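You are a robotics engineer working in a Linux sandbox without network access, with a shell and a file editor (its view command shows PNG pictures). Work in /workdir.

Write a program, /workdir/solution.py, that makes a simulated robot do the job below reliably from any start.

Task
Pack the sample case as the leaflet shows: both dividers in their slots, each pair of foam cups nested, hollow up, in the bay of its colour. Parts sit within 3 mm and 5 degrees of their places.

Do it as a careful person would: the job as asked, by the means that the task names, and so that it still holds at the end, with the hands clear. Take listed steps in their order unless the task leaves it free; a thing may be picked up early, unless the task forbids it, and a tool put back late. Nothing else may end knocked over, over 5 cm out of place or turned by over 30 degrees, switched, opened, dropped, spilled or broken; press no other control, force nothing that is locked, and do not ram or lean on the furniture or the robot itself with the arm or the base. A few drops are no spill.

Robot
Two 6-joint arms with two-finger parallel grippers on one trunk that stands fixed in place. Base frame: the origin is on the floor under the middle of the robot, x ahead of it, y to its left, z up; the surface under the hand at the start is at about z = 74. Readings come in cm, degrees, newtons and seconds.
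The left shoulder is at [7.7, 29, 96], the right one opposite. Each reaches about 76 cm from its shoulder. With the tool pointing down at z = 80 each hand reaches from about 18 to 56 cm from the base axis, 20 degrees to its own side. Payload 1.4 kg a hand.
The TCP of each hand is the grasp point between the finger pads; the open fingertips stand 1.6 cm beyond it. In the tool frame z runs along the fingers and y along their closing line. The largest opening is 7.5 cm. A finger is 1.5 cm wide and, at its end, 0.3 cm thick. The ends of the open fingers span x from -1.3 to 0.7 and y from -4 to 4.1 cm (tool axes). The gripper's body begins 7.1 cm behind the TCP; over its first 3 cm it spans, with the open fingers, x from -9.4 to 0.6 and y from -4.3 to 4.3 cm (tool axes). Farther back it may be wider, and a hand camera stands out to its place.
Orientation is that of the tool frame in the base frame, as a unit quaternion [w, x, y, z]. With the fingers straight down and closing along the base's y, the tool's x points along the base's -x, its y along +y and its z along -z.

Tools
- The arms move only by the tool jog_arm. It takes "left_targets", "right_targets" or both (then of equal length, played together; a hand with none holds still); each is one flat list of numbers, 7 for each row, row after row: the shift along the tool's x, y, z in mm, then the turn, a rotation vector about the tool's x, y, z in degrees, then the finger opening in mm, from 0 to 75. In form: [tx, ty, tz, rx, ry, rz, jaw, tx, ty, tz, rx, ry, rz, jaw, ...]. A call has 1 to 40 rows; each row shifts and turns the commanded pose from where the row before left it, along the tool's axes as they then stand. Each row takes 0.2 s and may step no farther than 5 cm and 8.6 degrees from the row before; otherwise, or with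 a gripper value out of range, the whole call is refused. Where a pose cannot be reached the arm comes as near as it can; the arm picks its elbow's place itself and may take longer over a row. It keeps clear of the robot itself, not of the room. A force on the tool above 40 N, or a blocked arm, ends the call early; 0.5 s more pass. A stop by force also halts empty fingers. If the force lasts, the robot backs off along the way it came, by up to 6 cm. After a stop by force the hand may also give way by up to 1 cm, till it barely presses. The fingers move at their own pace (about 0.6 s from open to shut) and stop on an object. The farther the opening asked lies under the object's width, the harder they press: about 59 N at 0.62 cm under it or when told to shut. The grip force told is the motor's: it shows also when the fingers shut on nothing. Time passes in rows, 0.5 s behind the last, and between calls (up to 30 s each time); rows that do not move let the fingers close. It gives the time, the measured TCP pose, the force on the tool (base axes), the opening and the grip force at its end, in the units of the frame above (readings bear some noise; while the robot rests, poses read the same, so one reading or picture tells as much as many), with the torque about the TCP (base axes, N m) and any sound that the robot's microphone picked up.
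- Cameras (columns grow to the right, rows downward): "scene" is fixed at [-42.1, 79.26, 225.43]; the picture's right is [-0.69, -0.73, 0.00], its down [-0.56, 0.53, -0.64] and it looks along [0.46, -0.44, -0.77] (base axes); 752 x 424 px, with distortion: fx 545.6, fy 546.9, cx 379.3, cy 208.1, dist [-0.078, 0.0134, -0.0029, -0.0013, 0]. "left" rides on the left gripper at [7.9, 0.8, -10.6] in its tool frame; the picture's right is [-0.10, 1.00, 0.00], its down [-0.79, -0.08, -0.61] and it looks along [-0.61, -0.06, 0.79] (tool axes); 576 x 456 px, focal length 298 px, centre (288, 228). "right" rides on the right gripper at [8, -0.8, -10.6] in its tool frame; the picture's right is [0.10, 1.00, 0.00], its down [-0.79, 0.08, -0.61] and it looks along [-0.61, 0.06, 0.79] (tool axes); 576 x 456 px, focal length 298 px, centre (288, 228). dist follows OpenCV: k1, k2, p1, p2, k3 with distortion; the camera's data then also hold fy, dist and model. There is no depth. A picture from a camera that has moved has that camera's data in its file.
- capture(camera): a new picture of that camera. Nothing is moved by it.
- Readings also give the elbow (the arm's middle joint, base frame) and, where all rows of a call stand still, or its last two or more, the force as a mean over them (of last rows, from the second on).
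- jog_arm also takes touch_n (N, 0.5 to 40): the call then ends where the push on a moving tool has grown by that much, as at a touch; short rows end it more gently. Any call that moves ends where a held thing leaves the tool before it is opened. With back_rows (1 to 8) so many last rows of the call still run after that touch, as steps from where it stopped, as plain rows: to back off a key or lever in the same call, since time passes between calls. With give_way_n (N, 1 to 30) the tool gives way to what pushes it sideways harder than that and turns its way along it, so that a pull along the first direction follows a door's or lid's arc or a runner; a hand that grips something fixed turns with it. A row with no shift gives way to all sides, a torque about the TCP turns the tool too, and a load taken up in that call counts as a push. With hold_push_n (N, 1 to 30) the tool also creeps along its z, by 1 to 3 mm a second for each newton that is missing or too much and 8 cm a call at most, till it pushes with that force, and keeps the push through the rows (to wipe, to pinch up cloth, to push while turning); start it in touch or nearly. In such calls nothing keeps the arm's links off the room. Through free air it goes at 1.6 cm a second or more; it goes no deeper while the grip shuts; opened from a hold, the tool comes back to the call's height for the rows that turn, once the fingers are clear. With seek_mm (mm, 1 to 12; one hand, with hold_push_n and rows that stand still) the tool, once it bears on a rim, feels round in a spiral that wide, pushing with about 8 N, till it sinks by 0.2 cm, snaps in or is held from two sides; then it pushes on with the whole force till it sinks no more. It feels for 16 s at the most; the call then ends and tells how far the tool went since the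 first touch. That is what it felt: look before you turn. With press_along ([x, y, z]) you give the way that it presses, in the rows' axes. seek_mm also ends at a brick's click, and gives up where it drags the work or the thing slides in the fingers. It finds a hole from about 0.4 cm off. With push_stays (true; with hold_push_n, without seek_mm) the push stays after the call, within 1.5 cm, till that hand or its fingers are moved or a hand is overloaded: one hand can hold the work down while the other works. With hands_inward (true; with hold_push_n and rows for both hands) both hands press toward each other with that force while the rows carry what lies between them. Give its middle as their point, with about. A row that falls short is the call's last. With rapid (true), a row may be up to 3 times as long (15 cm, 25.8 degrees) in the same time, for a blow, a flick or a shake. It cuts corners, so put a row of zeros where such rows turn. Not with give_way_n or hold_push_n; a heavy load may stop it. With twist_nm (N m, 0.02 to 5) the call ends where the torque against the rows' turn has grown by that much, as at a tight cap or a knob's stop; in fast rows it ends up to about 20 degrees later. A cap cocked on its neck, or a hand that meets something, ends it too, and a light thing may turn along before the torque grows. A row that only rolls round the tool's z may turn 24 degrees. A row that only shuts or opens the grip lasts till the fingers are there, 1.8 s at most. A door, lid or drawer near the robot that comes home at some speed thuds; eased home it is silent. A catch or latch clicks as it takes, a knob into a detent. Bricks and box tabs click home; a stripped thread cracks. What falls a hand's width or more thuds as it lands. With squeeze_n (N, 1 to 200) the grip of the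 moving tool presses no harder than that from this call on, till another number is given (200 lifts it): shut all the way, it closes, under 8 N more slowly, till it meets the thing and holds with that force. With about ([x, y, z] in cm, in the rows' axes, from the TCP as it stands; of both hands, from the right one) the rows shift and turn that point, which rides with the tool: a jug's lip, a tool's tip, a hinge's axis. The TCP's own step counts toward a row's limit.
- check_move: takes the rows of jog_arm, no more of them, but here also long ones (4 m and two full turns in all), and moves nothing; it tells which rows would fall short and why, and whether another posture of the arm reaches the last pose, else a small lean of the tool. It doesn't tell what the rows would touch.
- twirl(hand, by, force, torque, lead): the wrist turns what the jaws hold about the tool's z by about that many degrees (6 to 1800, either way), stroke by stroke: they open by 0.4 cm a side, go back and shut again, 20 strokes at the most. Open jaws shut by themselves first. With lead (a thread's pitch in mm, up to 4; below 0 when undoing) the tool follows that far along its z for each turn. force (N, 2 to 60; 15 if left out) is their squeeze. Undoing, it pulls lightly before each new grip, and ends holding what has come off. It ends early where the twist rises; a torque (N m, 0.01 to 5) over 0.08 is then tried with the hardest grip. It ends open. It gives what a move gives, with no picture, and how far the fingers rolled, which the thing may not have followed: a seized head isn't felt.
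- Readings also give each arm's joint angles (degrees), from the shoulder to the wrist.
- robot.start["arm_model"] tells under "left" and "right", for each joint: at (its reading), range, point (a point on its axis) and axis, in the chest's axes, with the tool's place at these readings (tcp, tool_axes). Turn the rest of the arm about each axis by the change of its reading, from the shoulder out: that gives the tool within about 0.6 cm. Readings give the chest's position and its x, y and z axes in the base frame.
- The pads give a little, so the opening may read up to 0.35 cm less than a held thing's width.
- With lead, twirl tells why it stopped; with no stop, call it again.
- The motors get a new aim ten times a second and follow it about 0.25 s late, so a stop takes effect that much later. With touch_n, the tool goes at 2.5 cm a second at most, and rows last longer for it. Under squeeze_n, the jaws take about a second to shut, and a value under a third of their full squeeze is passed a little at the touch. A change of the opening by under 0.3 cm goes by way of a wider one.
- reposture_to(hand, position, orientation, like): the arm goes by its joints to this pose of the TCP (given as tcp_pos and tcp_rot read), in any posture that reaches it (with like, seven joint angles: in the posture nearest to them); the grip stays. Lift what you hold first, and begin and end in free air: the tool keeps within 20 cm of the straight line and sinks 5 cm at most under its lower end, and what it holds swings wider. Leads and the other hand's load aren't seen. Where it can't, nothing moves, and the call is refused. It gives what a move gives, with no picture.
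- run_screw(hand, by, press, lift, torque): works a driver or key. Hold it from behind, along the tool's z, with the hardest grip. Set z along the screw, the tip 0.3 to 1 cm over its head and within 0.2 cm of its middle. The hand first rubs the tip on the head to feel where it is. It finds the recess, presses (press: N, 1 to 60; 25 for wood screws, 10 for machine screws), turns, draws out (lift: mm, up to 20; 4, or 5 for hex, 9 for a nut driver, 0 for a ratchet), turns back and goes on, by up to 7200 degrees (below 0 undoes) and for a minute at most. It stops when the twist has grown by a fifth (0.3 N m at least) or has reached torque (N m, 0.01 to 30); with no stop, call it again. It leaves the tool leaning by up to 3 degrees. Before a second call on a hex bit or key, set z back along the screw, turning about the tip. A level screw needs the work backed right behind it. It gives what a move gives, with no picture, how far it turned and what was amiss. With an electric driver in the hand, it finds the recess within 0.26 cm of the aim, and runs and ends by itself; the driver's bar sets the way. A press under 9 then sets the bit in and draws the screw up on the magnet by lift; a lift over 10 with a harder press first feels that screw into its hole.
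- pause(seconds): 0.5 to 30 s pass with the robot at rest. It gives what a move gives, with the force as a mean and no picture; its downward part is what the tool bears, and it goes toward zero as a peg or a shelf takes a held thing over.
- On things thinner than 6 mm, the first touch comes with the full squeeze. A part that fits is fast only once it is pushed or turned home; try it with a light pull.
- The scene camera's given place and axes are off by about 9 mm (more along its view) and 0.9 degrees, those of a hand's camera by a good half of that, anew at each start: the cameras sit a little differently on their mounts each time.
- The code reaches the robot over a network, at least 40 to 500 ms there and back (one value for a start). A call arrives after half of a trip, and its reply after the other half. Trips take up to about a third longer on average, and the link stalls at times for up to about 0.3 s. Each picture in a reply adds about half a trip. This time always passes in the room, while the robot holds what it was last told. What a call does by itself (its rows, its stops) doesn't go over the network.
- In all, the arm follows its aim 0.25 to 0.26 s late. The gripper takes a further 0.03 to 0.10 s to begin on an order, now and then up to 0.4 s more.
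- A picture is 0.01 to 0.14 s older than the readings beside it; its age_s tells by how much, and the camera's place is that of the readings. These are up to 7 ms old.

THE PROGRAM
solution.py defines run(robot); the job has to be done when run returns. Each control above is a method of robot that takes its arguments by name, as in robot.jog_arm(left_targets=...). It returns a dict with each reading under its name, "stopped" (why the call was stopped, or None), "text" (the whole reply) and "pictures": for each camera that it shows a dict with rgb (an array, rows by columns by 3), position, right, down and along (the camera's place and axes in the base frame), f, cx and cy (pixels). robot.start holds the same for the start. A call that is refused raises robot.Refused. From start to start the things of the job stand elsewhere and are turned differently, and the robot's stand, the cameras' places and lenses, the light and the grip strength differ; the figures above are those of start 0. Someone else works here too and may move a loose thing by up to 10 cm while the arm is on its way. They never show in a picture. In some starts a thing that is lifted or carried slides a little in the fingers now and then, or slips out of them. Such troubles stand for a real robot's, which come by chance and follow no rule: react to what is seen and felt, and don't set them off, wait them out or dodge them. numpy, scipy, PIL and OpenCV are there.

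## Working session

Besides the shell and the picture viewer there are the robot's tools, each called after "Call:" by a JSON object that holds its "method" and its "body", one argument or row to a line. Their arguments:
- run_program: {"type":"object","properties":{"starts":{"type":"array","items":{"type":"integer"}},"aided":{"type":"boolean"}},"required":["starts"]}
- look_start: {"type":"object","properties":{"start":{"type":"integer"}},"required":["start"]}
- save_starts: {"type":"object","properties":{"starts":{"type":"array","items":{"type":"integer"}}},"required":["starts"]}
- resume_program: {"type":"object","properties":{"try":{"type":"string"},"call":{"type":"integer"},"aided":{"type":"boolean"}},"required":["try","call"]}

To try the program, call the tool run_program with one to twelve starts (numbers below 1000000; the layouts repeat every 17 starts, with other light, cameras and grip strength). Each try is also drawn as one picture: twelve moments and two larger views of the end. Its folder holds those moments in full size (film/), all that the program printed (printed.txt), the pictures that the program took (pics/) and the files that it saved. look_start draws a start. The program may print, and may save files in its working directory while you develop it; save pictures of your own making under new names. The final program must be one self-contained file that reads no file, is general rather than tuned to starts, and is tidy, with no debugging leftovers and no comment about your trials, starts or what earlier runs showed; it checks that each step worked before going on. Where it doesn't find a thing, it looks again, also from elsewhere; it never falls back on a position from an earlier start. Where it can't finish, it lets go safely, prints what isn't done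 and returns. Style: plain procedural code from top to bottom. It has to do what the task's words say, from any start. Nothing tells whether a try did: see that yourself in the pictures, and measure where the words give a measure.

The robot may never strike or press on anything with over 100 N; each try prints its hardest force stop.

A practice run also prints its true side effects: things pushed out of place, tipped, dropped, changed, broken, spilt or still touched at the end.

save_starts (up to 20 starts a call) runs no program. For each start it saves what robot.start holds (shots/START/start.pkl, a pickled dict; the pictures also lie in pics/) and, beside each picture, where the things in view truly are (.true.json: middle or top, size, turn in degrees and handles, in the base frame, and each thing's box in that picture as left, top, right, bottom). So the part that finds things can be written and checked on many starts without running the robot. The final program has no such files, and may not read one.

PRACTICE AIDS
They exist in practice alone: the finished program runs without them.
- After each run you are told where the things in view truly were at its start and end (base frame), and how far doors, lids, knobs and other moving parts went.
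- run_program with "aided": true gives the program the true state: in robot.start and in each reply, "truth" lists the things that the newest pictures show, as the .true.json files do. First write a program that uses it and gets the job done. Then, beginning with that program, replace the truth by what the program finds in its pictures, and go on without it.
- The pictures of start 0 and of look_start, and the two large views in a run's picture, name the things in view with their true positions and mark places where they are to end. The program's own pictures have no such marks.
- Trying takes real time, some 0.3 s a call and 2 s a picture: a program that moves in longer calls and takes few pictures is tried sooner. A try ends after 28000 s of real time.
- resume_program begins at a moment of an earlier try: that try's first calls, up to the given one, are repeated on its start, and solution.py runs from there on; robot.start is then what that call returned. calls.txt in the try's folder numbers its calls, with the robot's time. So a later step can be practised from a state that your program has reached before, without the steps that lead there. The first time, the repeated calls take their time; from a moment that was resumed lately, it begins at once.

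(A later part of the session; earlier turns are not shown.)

View /workdir/tmp/scenes0.png

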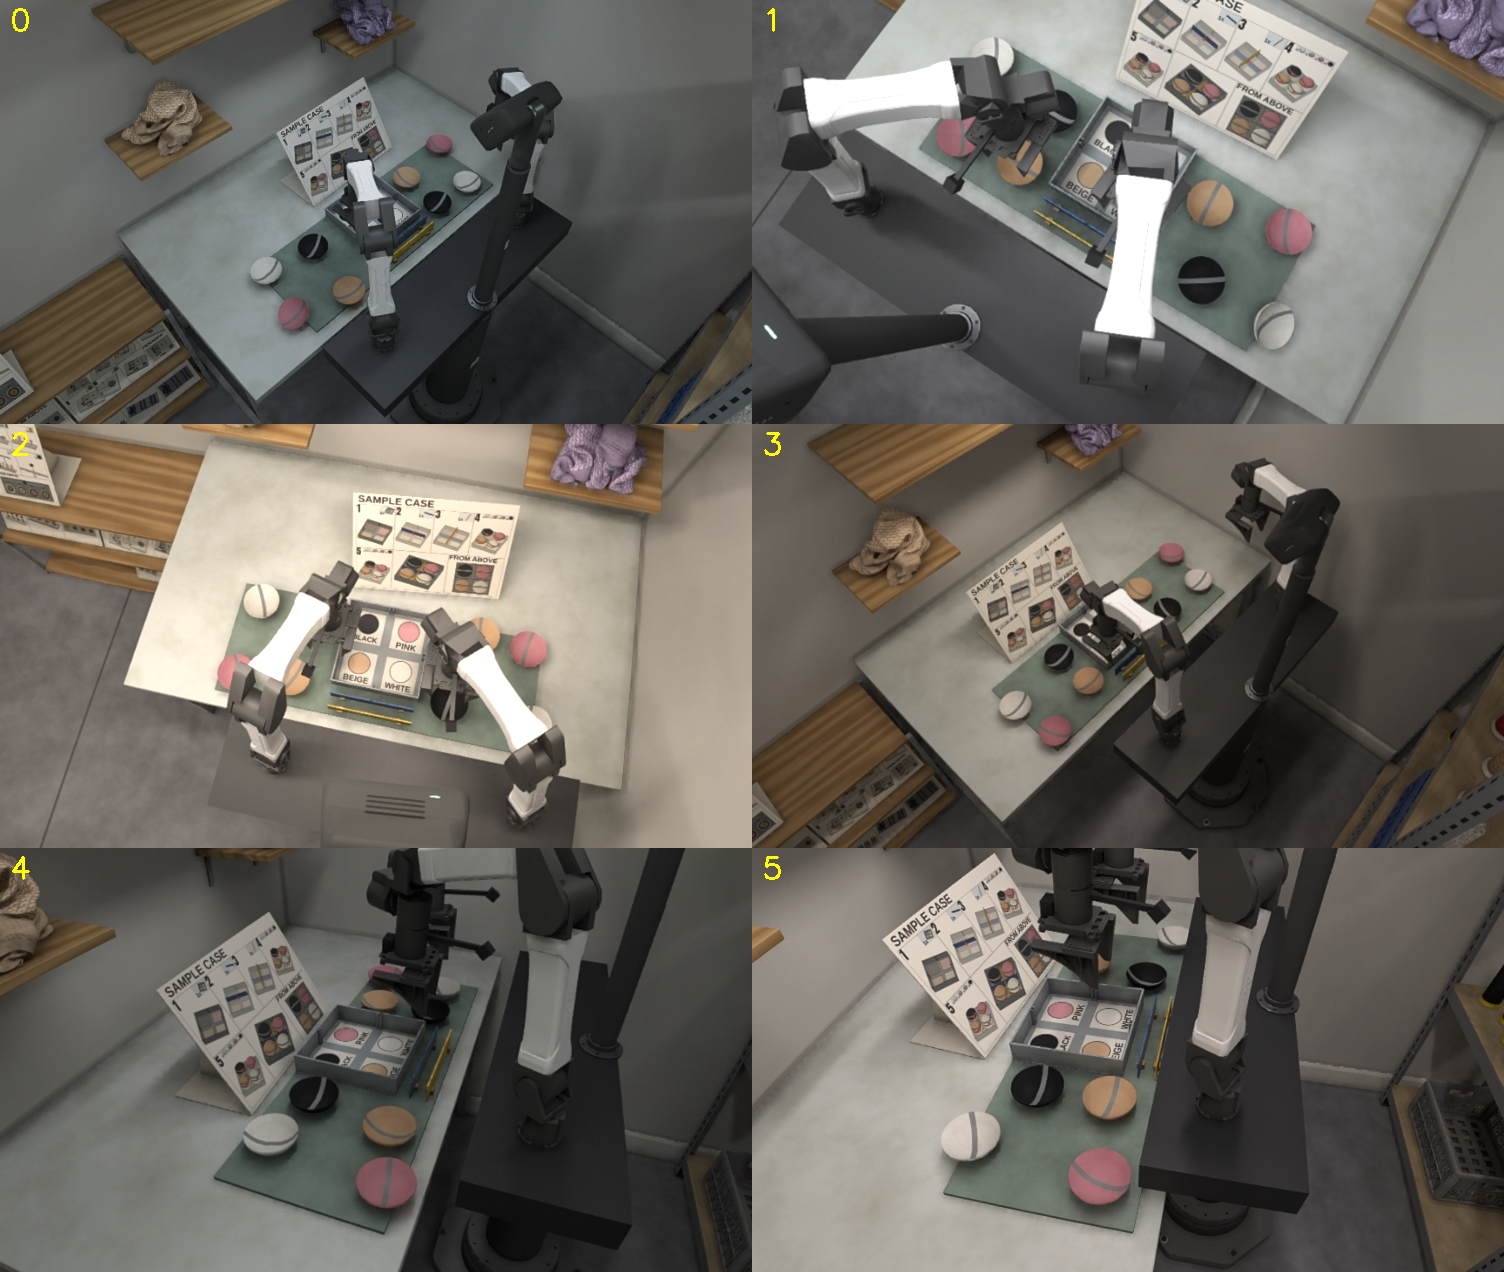

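View /workdir/tmp/scenes1.png

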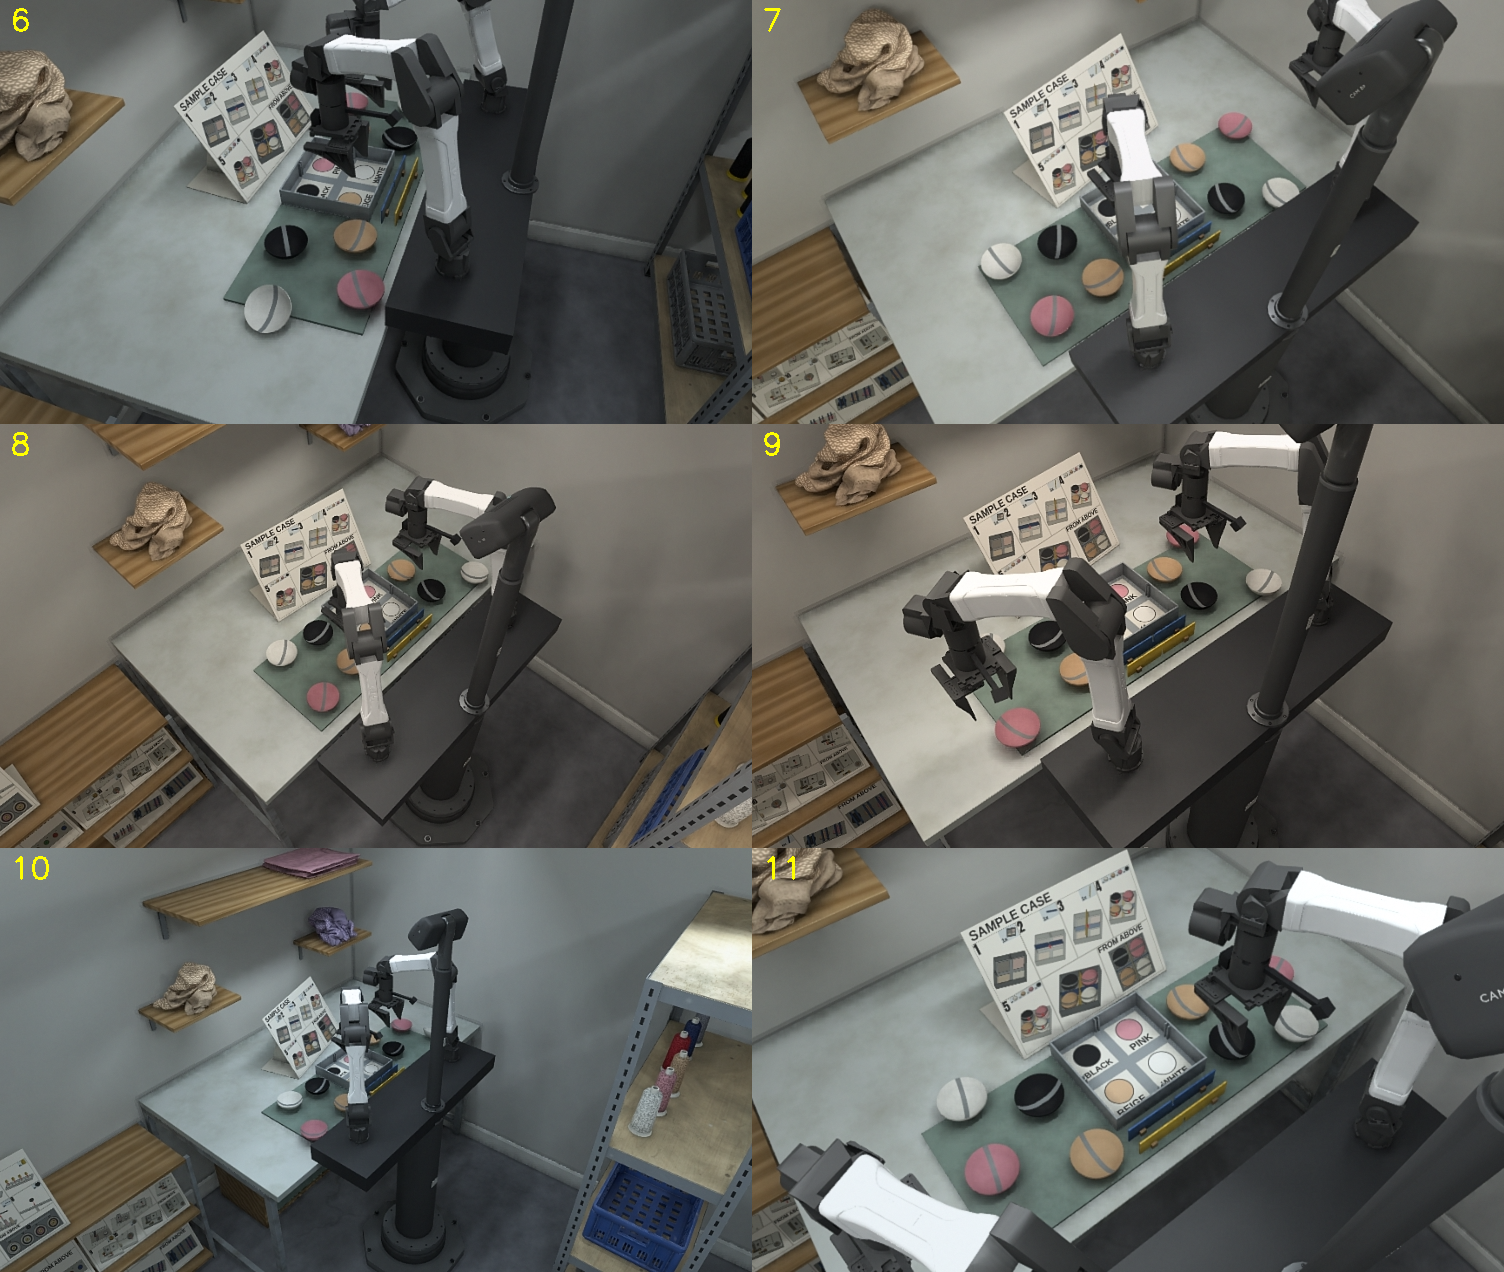

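View /workdir/tmp/scenes2.png

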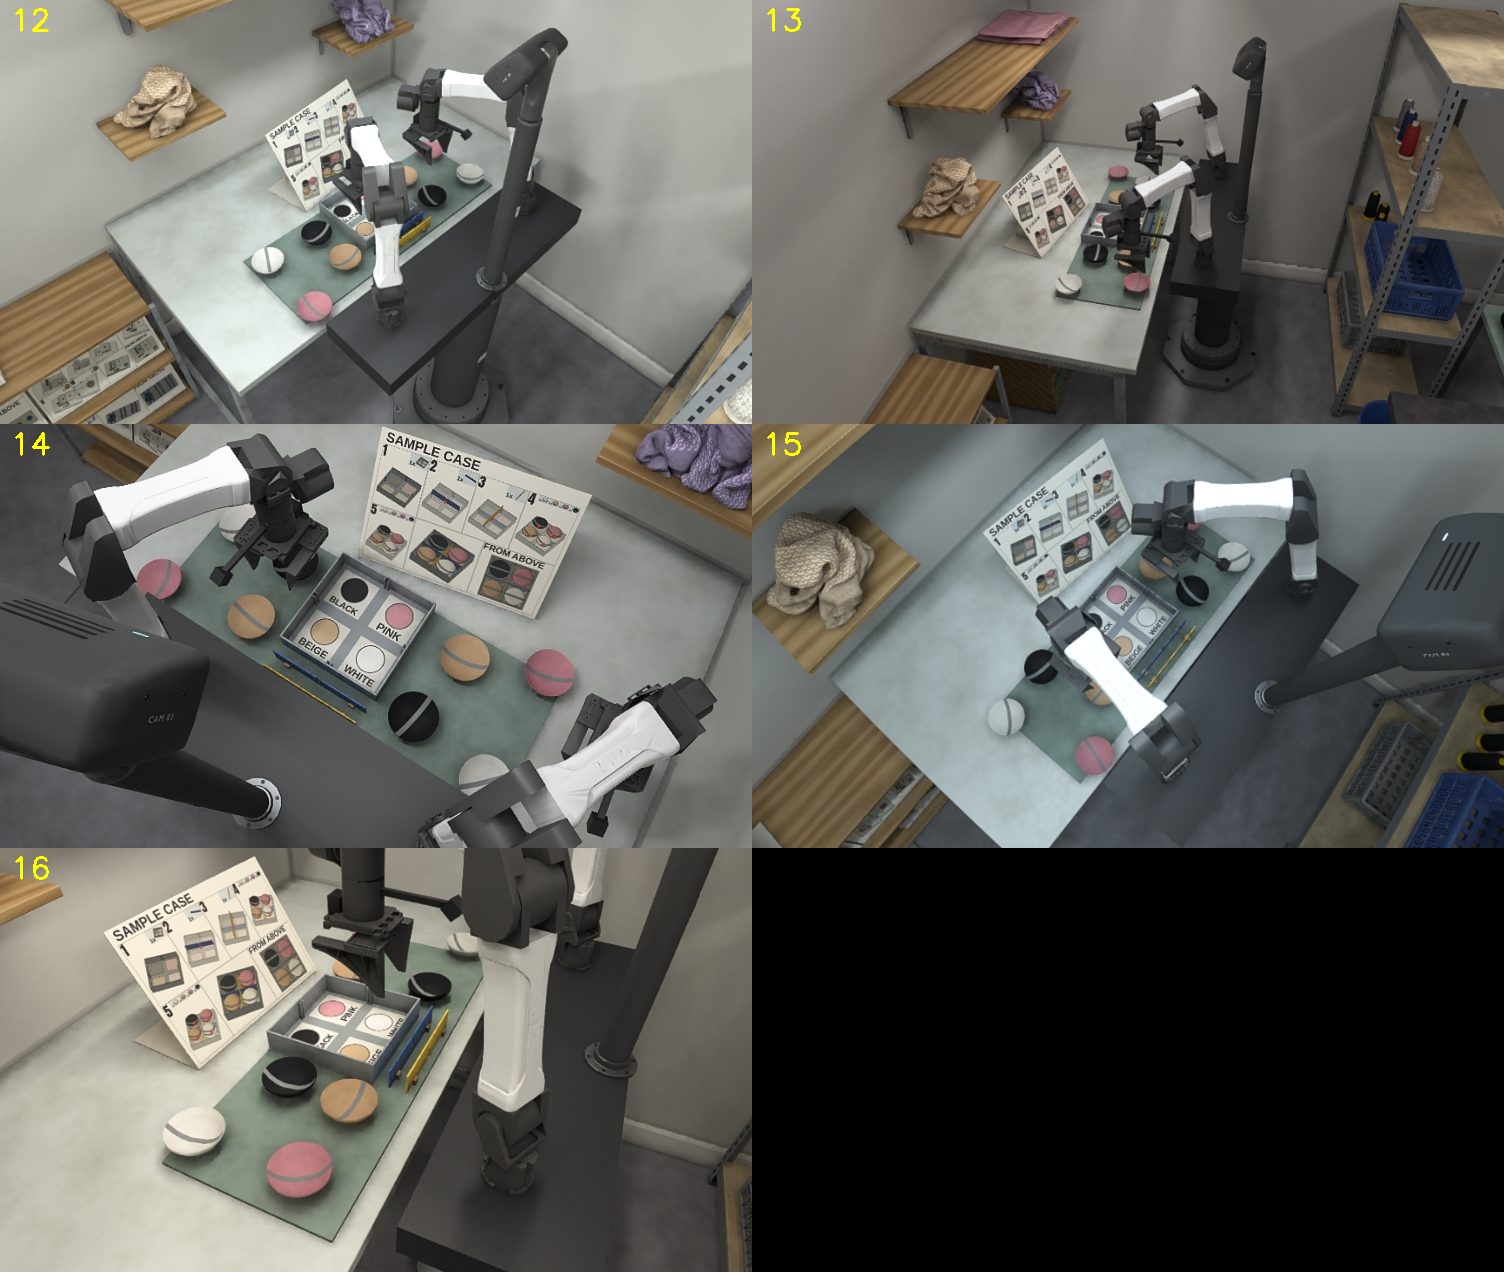

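```bash
cd /workdir && mkdir -p dev && cat > dev/base.py <<'EOF'
import numpy as np, cv2, pickle, time
from scipy.spatial.transform import Rotation as Rot
from scipy.optimize import least_squares

DOWN = np.diag([-1.0, 1.0, -1.0])
def rotvec(v): return Rot.from_rotvec(np.radians(v)).as_matrix()
def logrot(R): return np.degrees(Rot.from_matrix(R).as_rotvec())
def quat(q): return Rot.from_quat([q[1], q[2], q[3], q[0]]).as_matrix()
def pose(R, p):
    T = np.eye(4); T[:3, :3] = R; T[:3, 3] = p
    return T
def inv(T):
    return pose(T[:3, :3].T, -T[:3, :3].T @ T[:3, 3])
def tool_pose(r, hand): return pose(quat(r[hand + '_tcp_rot']), r[hand + '_tcp_pos'])
def cam_pose(p):
    R = np.array([p['right'], p['down'], p['along']], float).T
    u, _, vt = np.linalg.svd(R)
    return pose(u @ vt, p['position'])
def fk(model, q, chest=np.array([0, 0, 96.0]), links=False):
    T = np.eye(4); Ts = []
    for i in range(7):
        a = np.array(model['axis'][i]); n = np.linalg.norm(a)
        if n > 0.5:
            R = rotvec(a / n * (q[i] - model['at'][i])); p = np.array(model['point'][i])
            T = T @ pose(R, p - R @ p)
        Ts.append(T.copy())
    R = np.array(model['tool_axes']).T
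    u, _, vt = np.linalg.svd(R)
    E = T @ pose(u @ vt, model['tcp']); E[:3, 3] += chest
    return (E, Ts) if links else E
J = [0, 1, 3, 4, 5, 6]
def ik(model, T, q0):
    rng = np.array(model['range'])[J]
    def f(x):
        q = np.zeros(7); q[J] = x
        E = fk(model, q)
        return np.r_[E[:3, 3] - T[:3, 3], 0.3 * logrot(E[:3, :3] @ T[:3, :3].T)]
    x0 = np.clip(np.array(q0)[J], rng[:, 0] + .1, rng[:, 1] - .1)
    s = least_squares(f, x0, bounds=(rng[:, 0], rng[:, 1]), max_nfev=40)
    q = np.zeros(7); q[J] = s.x
    return q, np.linalg.norm(s.fun)
EOF
cat > dev/t1.py <<'EOF'
from base import *
np.set_printoptions(precision=2, suppress=True, linewidth=150)
d=pickle.load(open('../shots/4/start.pkl','rb'))
for s in [0,4,5,9]:
    e=pickle.load(open(f'../shots/{s}/start.pkl','rb'))
    for h in ['left','right']:
        E=fk(d['arm_model'][h], e[h+'_joint angles']); T=tool_pose(e,h)
        print(s,h,E[:3,3]-T[:3,3],logrot(E[:3,:3].T@T[:3,:3]))
        C=inv(T)@cam_pose(e['pictures'][h]); print(np.round(C[:3].T,3).tolist())
m=d['arm_model']['left']
for z in [78,85,95,105]:
  print('z',z)
  for x in range(15,70,5):
    row=[]
    for y in range(-25,65,10):
        q,e=ik(m,pose(DOWN,[x,y,z]),m['at'])
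        row.append('%4.0f%s'%(q[4],' ' if e<0.05 else '*'))
    print(x,' '.join(row))
EOF
cd dev && python3 t1.py
```

```text
0 left [ 0.01 -0.03  0.01] [ 0.   -0.02  0.02]
[[-0.097, 0.995, 0.001], [-0.788, -0.076, -0.611], [-0.608, -0.06, 0.791], [7.923, 0.726, -10.673]]
0 right [-0.04 -0.01  0.01] [ 0.02  0.03 -0.06]
[[0.098, 0.995, 0.001], [-0.787, 0.078, -0.611], [-0.609, 0.059, 0.791], [8.157, -0.753, -10.518]]
4 left [-0.02 -0.02  0.  ] [-0.01  0.05 -0.08]
[[-0.099, 0.995, 0.0], [-0.786, -0.078, -0.614], [-0.611, -0.061, 0.789], [7.919, 0.807, -10.649]]
4 right [-0.01  0.02  0.  ] [ 0.09  0.01 -0.02]
[[0.096, 0.995, -0.0], [-0.787, 0.076, -0.613], [-0.61, 0.059, 0.79], [7.971, -0.899, -10.584]]
5 left [ 0.02 -0.   -0.01] [0.03 0.01 0.04]
[[-0.097, 0.995, 0.0], [-0.787, -0.077, -0.612], [-0.609, -0.059, 0.791], [7.936, 0.718, -10.679]]
5 right [0.05 0.   0.  ] [ 0.03  0.01 -0.15]
[[0.096, 0.995, 0.0], [-0.788, 0.076, -0.611], [-0.609, 0.059, 0.791], [8.012, -0.833, -10.607]]
9 left [ 0.03 -0.01  0.04] [-0.01  0.13 -0.15]
[[-0.097, 0.995, -0.002], [-0.786, -0.078, -0.614], [-0.611, -0.058, 0.789], [7.97, 0.742, -10.688]]
9 right [-0.01 -0.01  0.  ] [-0.01 -0.06 -0.16]
[[0.097, 0.995, -0.001], [-0.787, 0.076, -0.612], [-0.609, 0.06, 0.791], [8.021, -0.694, -10.616]]
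z 78
15   78*   55    39    29    23    23    23    23    29 
20   75*   59    42    31    25    23    23    25    31 
25   73*   65    46    35    28    25    25    28    35 
30   69*   80    51    39    32    29    29    32    39 
35   65*   79*   58    45    38    34    34    38    45 
40   60*   74*   70    52    44    40    40    44    52 
45   55*   68*   79*   63    52    48    48    52    63 
50   50*   62*   73*   81*   65    59    59    65    81*
55   44*   56*   66*   74*   80*   82*   82*   80*   74*
60   38*   49*   59*   67*   72*   75*   75*   72*   67*
65   32*   42*   51*   59*   64*   67*   67*   64*   59*
z 85
15   83*   67    52    45    45    50    50    45    45 
20   81*   71    55    47    44    45    45    44    47 
25   78*   79    58    49    45    44    44    45    49 
30   74*   88*   63    53    47    46    46    47    53 
35   70*   84*   70    58    51    49    49    51    58 
40   65*   79*   88    64    57    54    54    57    64 
45   60*   74*   85*   76    65    61    61    65    76 
50   55*   67*   78*   87*   78    71    71    78    87*
55   49*   61*   71*   80*   85*   88*   88*   85*   80*
60   42*   54*   64*   72*   77*   80*   80*   77*   72*
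65   36*   47*   56*   64*   69*   72*   72*   69*   64*
z 95
15   88*   88*   73    69    71    76    76    71    69 
20   86*   88*   76    69    69    71    71    69    69 
25   83*   88*   79    71    69    69    69    69    71 
30   80*   88*   85    74    70    69    69    70    74 
35   75*   88*   88*   78    73    71    71    73    78 
40   70*   85*   88*   87    78    75    75    78    87 
45   65*   79*   88*   88*   87    82    82    87    88*
50   59*   72*   84*   88*   88*   88*   88*   88*   88*
55   53*   66*   76*   85*   88*   88*   88*   88*   85*
60   47*   58*   69*   77*   83*   86*   86*   83*   77*
65   40*   51*   61*   69*   74*   77*   77*   74*   69*
z 105
15   88*   88*   88*   88*   88*   88*   88*   88*   88*
20   88*   88*   88*   88*   88*   88*   88*   88*   88*
25   86*   88*   88*   88*   88*   88*   88*   88*   88*
30   82*   88*   88*   88*   88*   88*   88*   88*   88*
35   77*   88*   88*   88*   88*   88*   88*   88*   88*
40   72*   87*   88*   88*   88*   88*   88*   88*   88*
45   67*   81*   88*   88*   88*   88*   88*   88*   88*
50   61*   74*   86*   88*   88*   88*   88*   88*   88*
55   55*   67*   78*   87*   88*   88*   88*   88*   87*
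60   49*   60*   71*   79*   85*   88*   88*   85*   79*
65   42*   53*   63*   71*   76*   79*   79*   76*   71*
```

```bash
cd /workdir && cat > dev/move.py <<'EOF'

class Bot:
    def __init__(s, robot):
        s.r = robot; s.last = robot.start; s.log = []
        s.cmd = {h: tool_pose(robot.start, h) for h in ('left', 'right')}
        s.jaw = {h: min(75., robot.start[h + '_gripper_width'] * 10) for h in ('left', 'right')}
    def rows(s, hand, Ts, jaw, step=4.0, ang=8.0):
        rows = []; C = s.cmd[hand]
        for T in Ts:
            d = T[:3, 3] - C[:3, 3]; w = logrot(C[:3, :3].T @ T[:3, :3])
            n = int(max(1, np.ceil(np.linalg.norm(d) / step), np.ceil(np.linalg.norm(w) / ang)))
            P = C
            for i in range(1, n + 1):
                N = pose(C[:3, :3] @ rotvec(w * i / n), C[:3, 3] + d * i / n)
                D = inv(P) @ N; P = N
                rows.append(list(D[:3, 3] * 10) + list(logrot(D[:3, :3])) + [jaw])
            C = T
        return rows
    def go(s, hand, Ts, jaw=None, step=4.0, ang=8.0, still=0, **kw):
        if not isinstance(Ts, list): Ts = [Ts]
        if jaw is not None: s.jaw[hand] = jaw
        rows = s.rows(hand, Ts, s.jaw[hand], step, ang) + [[0] * 6 + [s.jaw[hand]]] * still
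        for k in range(0, len(rows), 40):
            r = s.r.jog_arm(**{hand + '_targets': [float(v) for x in rows[k:k + 40] for v in x]}, **kw)
            if r['stopped']: break
        s.cmd[hand] = Ts[-1]; s.last = r
        T = tool_pose(r, hand)
        print('go', hand, 'cmd', np.round(Ts[-1][:3, 3], 2), 'err', np.round(T[:3, 3] - Ts[-1][:3, 3], 2), np.round(logrot(T[:3, :3] @ Ts[-1][:3, :3].T), 2), 'F', r[hand + '_contact_force'], 'w', r[hand + '_gripper_width'], r[hand + '_grasp_force'], r['stopped'], list(r.get('pictures', {})), 't', r['time'])
        s.log.append(dict(kind='go', hand=hand, cmd=Ts[-1], r=r))
        return r
    def cap(s, cam):
        r = s.r.capture(camera=cam)
        s.log.append(dict(kind='cap', hand=cam, r=r))
        return r
    def save(s, name='log.pkl'):
        pickle.dump(dict(start=s.r.start, log=s.log), open(name, 'wb'))
def tool(p, yaw=0, pitch=0, roll=0):
    return pose(rotvec([0, 0, yaw]) @ rotvec([0, -pitch, 0]) @ rotvec([roll, 0, 0]) @ DOWN, p)
EOF
cat > dev/e1.py <<'EOF'

def run(robot):
    b = Bot(robot)
    r = b.go('right', tool([25, -42, 97]))
    print(r['text']); print(r.keys())
    for T in [tool([46, 11, 102], 0, 45), tool([53, 20, 98], 0, 50), tool([53, 3, 98], 0, 50),
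              tool([52, 6, 95], 0, 12), tool([50, 6, 86], 0, 8), tool([44, 6, 85], 0, 0), tool([34, 6, 86], 0, 0),
              tool([28, 6, 86], -30, 20), tool([28, 6, 86], -90, 0), tool([46, 6, 86], -90, 0), tool([36, 30, 90], 0, 0), tool([27, 29, 82], 0, 0), tool([24, 29, 84], 0, 35)]:
        r = b.go('left', T)
        if 'left' not in r.get('pictures', {}):
            r = b.cap('left')
    print(r['text']); print(r.keys())
    b.save()
EOF
cat dev/base.py dev/move.py dev/e1.py > solution.py
```

```text
(no output)
```

Call:
{"method": "run_program", "body": {
  "starts": [4],
  "aided": true
}}

```text
start 4: the program ran to its end; ended at 24 s after 27 calls; force stops 0; side effects: samples beige1 is still touched; picture: runs/003_start4/film.png
truly, at the start (base frame, cm): slotted divider middle [31.2, 5.5, 77.0], turned -90.0 degrees; slotted divider middle [27.7, 5.5, 77.0], turned -90.0 degrees; foam cup middle [49.0, 25.5, 76.6], turned -90.0 degrees; foam cup middle [35.0, -14.5, 76.6], turned -10.0 degrees; foam cup middle [52.7, -29.7, 76.6], turned -120.0 degrees; foam cup middle [28.1, 41.4, 76.6], turned -78.0 degrees; foam cup middle [49.0, -14.5, 76.6], turned 4.0 degrees; foam cup middle [31.8, 28.8, 76.6], turned -2.0 degrees; foam cup middle [51.6, 38.3, 76.6], turned -160.0 degrees; foam cup middle [35.0, -28.0, 76.6], turned 131.0 degrees; sample case board middle [42.0, 5.5, 75.1], turned -90.0 degrees; sample case middle [46.0, 5.5, 77.3], turned -90.0 degrees; sample case leaflet middle [70.4, 11.5, 87.3], turned -88.0 degrees
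truly, at the end (base frame, cm): slotted divider middle [31.2, 5.5, 77.0], turned -90.0 degrees; slotted divider middle [27.7, 5.5, 77.0], turned -90.0 degrees; foam cup middle [49.0, 25.5, 76.6], turned -90.0 degrees; foam cup middle [35.0, -14.5, 76.6], turned -10.0 degrees; foam cup middle [52.7, -29.7, 76.6], turned -120.0 degrees; foam cup middle [28.1, 41.4, 76.6], turned -78.0 degrees; foam cup middle [49.0, -14.5, 76.6], turned 4.0 degrees; foam cup middle [31.7, 28.4, 76.8], turned -12.0 degrees; foam cup middle [51.6, 38.3, 76.6], turned -160.0 degrees; foam cup middle [35.0, -28.0, 76.6], turned 131.0 degrees; sample case board middle [42.0, 5.5, 75.1], turned -90.0 degrees; sample case middle [46.0, 5.5, 77.3], turned -90.0 degrees; sample case leaflet middle [70.4, 11.5, 87.3], turned -88.0 degrees
os: [24.91, -41.97, 97.03]
right_tcp_rot: [-0.002, 0.002, 1.0, 0.0]
right_contact_force: [-1.8, 1.0, -0.5]
right_moment: [-0.03, 0.01, -0.05]
right_gripper_width: 7.54
right_grasp_force: 0.1
right_joint angles: [-27.2, -1.9, 0.0, 108.8, 73.4, 90.1, -26.9]
right_elbow: [7.12, -30.62, 122.44]
right joints allow a turn about the tool's z of: [160.0, -90.0]
chest position: [0.0, -0.01, 95.99]
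chest axes: [[1.0, 0.0, 0.0], [0.0, 1.0, 0.0], [0.0, 0.0, 1.0]]
dict_keys(['stopped', 'text', 'time', 'left_tcp_pos', 'left_tcp_rot', 'left_contact_force', 'left_moment', 'left_gripper_width', 'left_grasp_force', 'left_joint angles', 'left_elbow', 'right_tcp_pos', 'right_tcp_rot', 'right_contact_force', 'right_moment', 'right_gripper_width', 'right_grasp_force', 'right_joint angles', 'right_elbow', "right joints allow a turn about the tool's z of", 'chest position', 'chest axes', 'truth', 'pictures'])
go left cmd [ 46.  11. 102.] err [-0.1  -0.16 -0.01] [-0.32  0.33 -0.13] F [3.4, -1.7, 1.7] w 7.49 0.1 None [] t 4.0
go left cmd [53. 20. 98.] err [-0.08  0.02  0.11] [0.06 0.2  0.15] F [-0.4, -0.1, 2.0] w 7.49 0.1 None [] t 5.5
go left cmd [53.  3. 98.] err [0.05 0.09 0.03] [-0.21 -0.05 -0.1 ] F [-5.3, 4.7, -2.3] w 7.49 0.1 None [] t 7.2
go left cmd [52.  6. 95.] err [-0.02 -0.58  0.39] [  0.7  -10.01  -0.04] F [0.7, -0.1, -1.6] w 7.49 0.1 None [] t 8.9
go left cmd [50.  6. 86.] err [ 2.22 -0.94  0.93] [-1.100e-01 -1.192e+01 -1.000e-02] F [-6.9, 4.6, -2.2] w 7.49 0.1 None [] t 10.2
go left cmd [44.  6. 85.] err [ 2.33 -0.71 -0.74] [  0.23 -11.25  -0.23] F [-2.4, 0.7, -2.2] w 7.49 0.1 None [] t 11.3
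go left cmd [34.  6. 86.] err [ 2.35 -0.89 -2.49] [ -0.23 -10.91  -0.23] F [4.3, -3.2, -0.4] w 7.49 0.0 None [] t 12.7
go left cmd [28.  6. 86.] err [ 2.37 -0.88 -3.65] [  0.04 -10.64  -0.13] F [1.9, -2.5, -1.9] w 7.49 0.0 None [] t 14.4
go left cmd [28.  6. 86.] err [ 2.42 -0.92 -3.53] [ -0.24 -11.12   0.41] F [-2.3, 2.9, -0.5] w 7.49 0.1 None [] t 16.7
go left cmd [46.  6. 86.] err [ 2.19 -0.81  0.05] [  0.   -11.52   0.49] F [-4.7, 2.8, 1.5] w 7.49 0.0 None [] t 18.4
go left cmd [36. 30. 90.] err [ 1.64 -0.74 -2.21] [  0.46 -10.91  -0.34] F [3.1, -0.8, 0.0] w 7.49 0.0 None [] t 21.6
go left cmd [27. 29. 82.] err [ 3.3  -0.84 -3.51] [  0.23 -10.91  -0.34] F [-0.3, 0.9, 6.8] w 7.47 0.1 None [] t 23.1
go left cmd [24. 29. 84.] err [ 5.5  -0.88 -5.19] [-0.08 13.91 -0.51] F [5.6, 1.1, 7.7] w 7.52 0.0 None [] t 24.2
taken
dict_keys(['stopped', 'text', 'taken', 'truth', 'pictures'])
```

```bash
cd /workdir && ls runs/003_start4 runs/003_start4/pics | head -70; cat runs/003_start4/calls.txt | cut -c1-150 | head; cat > dev/mont.py <<'EOF'
import sys, cv2, numpy as np
def mont(ims, out, cols=3, scale=1.0, labels=None):
    r=[]
    for i,im in enumerate(ims):
        if isinstance(im,str): 
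            lab=im.split('/')[-1]; im=cv2.imread(im)
        else: lab=labels[i] if labels else str(i)
        im=cv2.resize(im,None,fx=scale,fy=scale,interpolation=cv2.INTER_CUBIC if scale>=1 else cv2.INTER_AREA)
        cv2.putText(im,lab,(5,15),0,.5,(0,255,255),1); r.append(im)
    h=max(i.shape[0] for i in r); w=max(i.shape[1] for i in r)
    r=[cv2.copyMakeBorder(i,0,h-i.shape[0],0,w-i.shape[1],0) for i in r]
    while len(r)%cols: r.append(np.zeros_like(r[0]))
    cv2.imwrite(out,np.vstack([np.hstack(r[k:k+cols]) for k in range(0,len(r),cols)]))
if __name__=='__main__':
    mont(sys.argv[4:],sys.argv[1],int(sys.argv[2]),float(sys.argv[3]))
EOF
python3 dev/mont.py tmp/m.png 3 1 $(ls runs/003_start4/pics/*left.png | sed -n 2,13p)
```

```text
runs/003_start4:
calls.txt
film
film.png
log.pkl
pics
printed.txt
solution.py

runs/003_start4/pics:
000_left.json
000_left.png
000_right.json
000_right.png
000_scene.json
000_scene.png
003_left.json
003_left.png
006_left.json
006_left.png
008_left.json
008_left.png
010_left.json
010_left.png
012_left.json
012_left.png
015_left.json
015_left.png
017_left.json
017_left.png
019_left.json
019_left.png
022_left.json
022_left.png
024_left.json
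024_left.png
026_left.json
026_left.png
029_left.json
029_left.png
031_left.json
031_left.png
1 2.2 s jog_arm
2 4.0 s jog_arm
3 4.1 s capture
4 5.5 s jog_arm
5 5.6 s capture
6 7.2 s jog_arm
7 7.3 s capture
8 8.9 s jog_arm
9 9.0 s capture
10 10.2 s jog_arm
```

View /workdir/tmp/m.png

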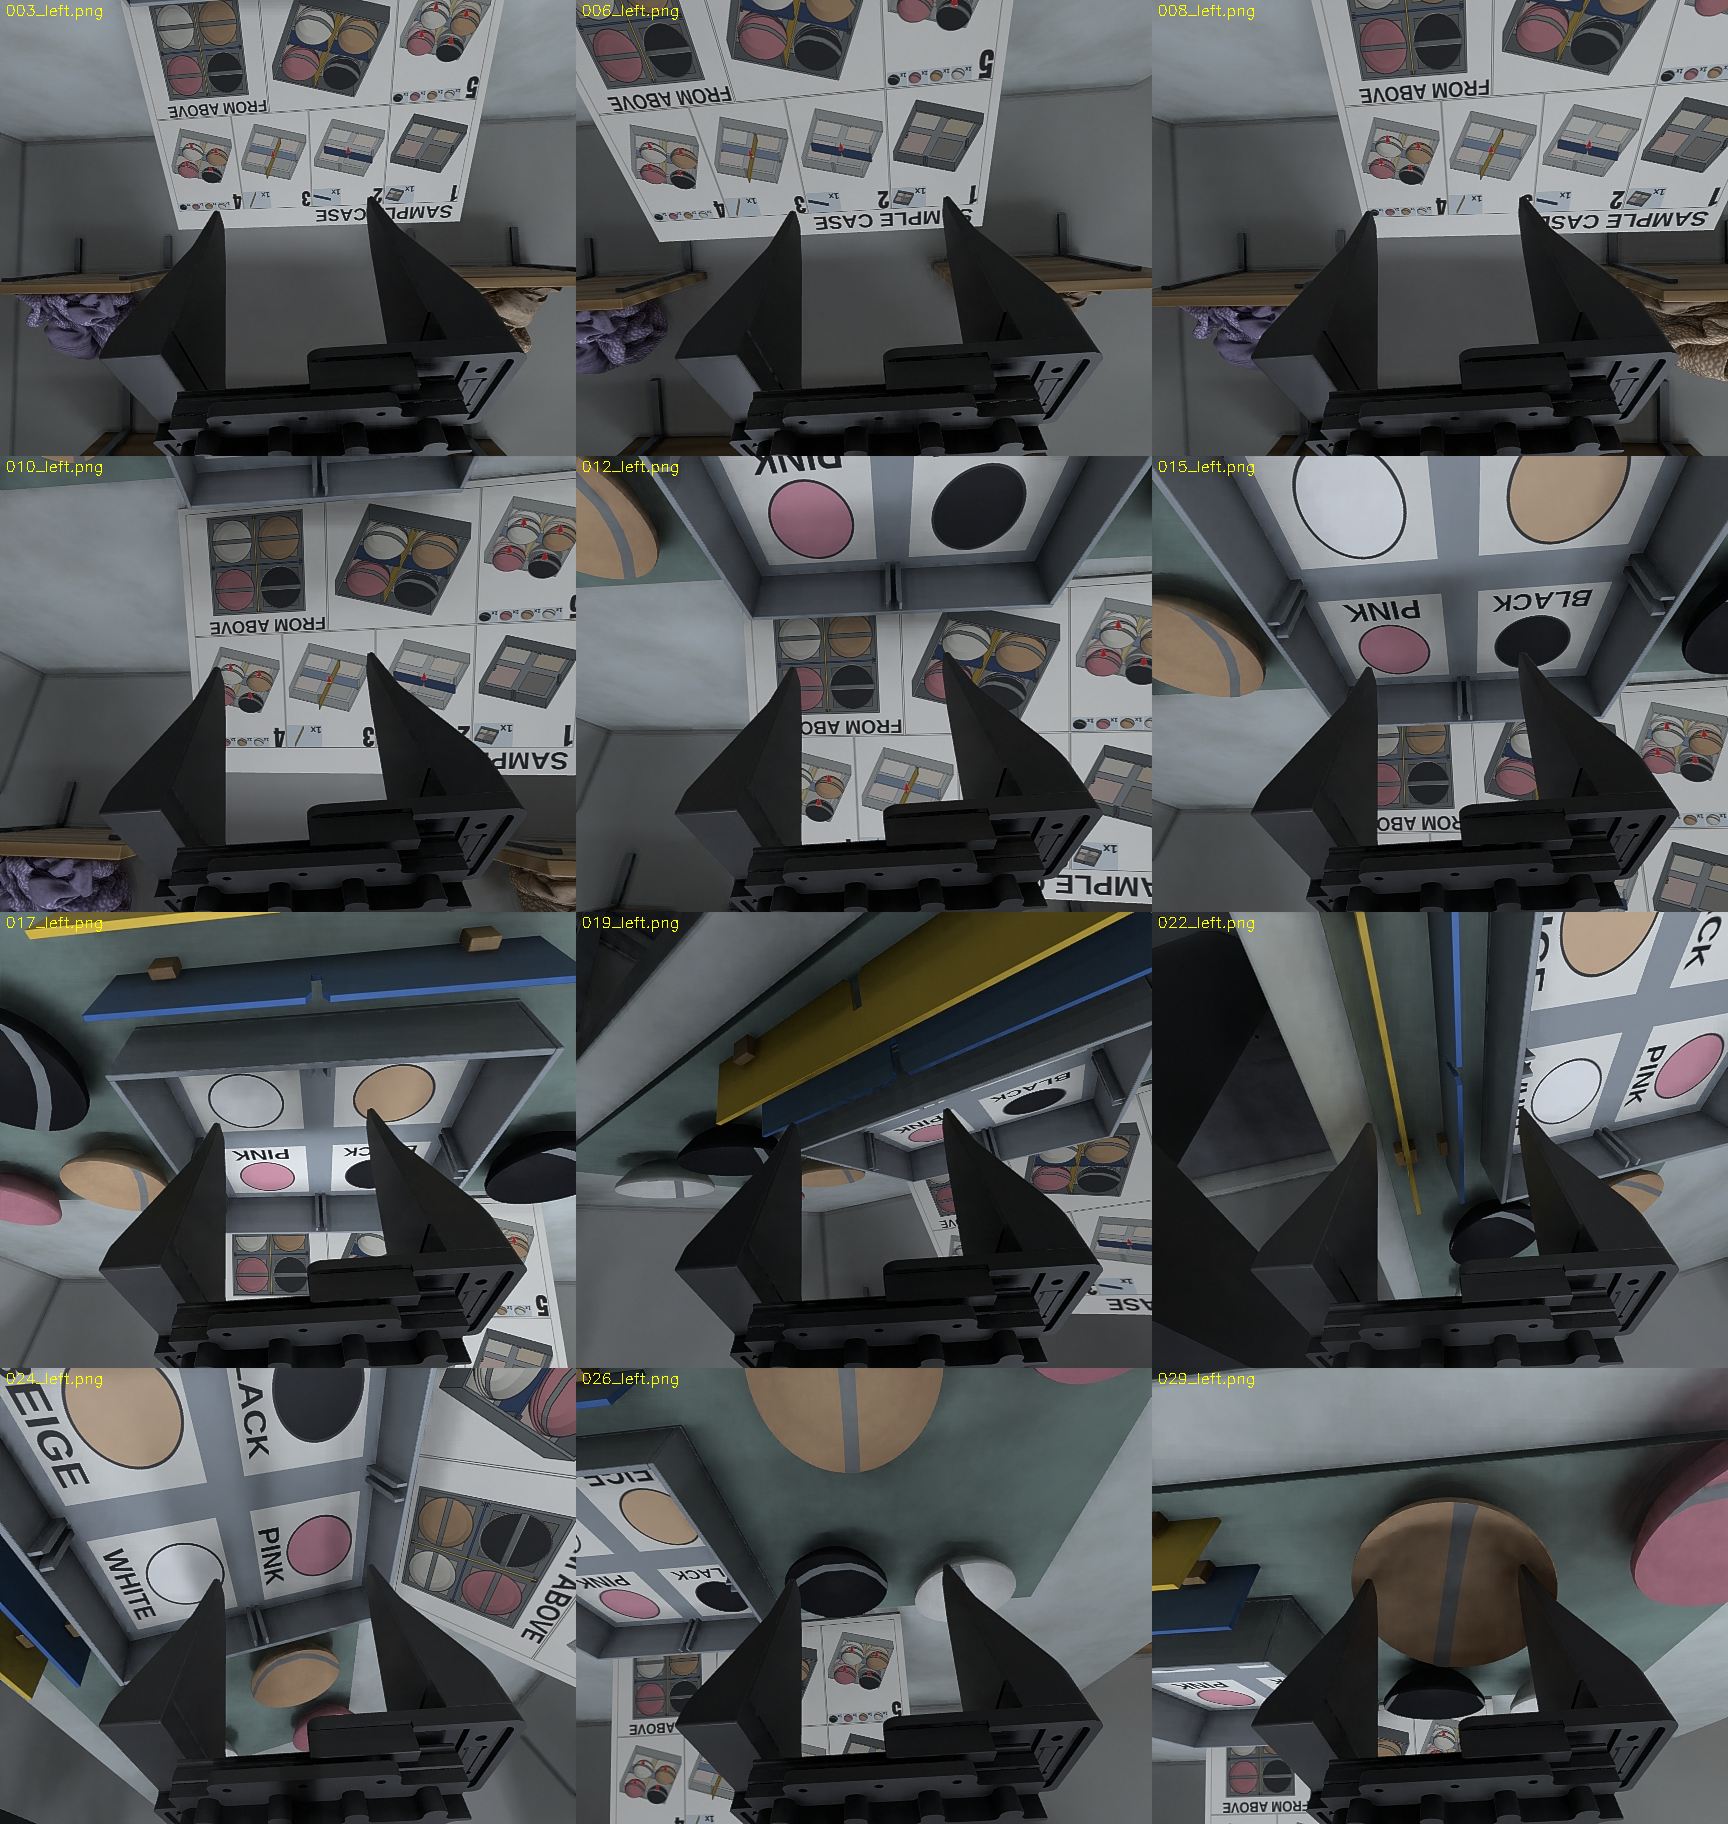

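```bash
cd /workdir && python3 -c "
import cv2,numpy as np
a=cv2.imread('runs/003_start4/pics/010_left.png')[40:320,170:576][::-1,::-1]
b=cv2.imread('runs/003_start4/pics/008_left.png')[0:240,170:576][::-1,::-1]
im=np.vstack([a,b]); im=cv2.resize(im,None,fx=3,fy=3,interpolation=cv2.INTER_CUBIC)
cv2.imwrite('tmp/m.png',np.clip(im*1.4,0,255).astype(np.uint8))"; ls runs/003_start4/film
```

```text
00_0s.png
01_0s.png
02_6s.png
03_6s.png
04_11s.png
05_11s.png
06_17s.png
07_17s.png
08_23s.png
09_23s.png
10_24s.png
11_24s.png
```

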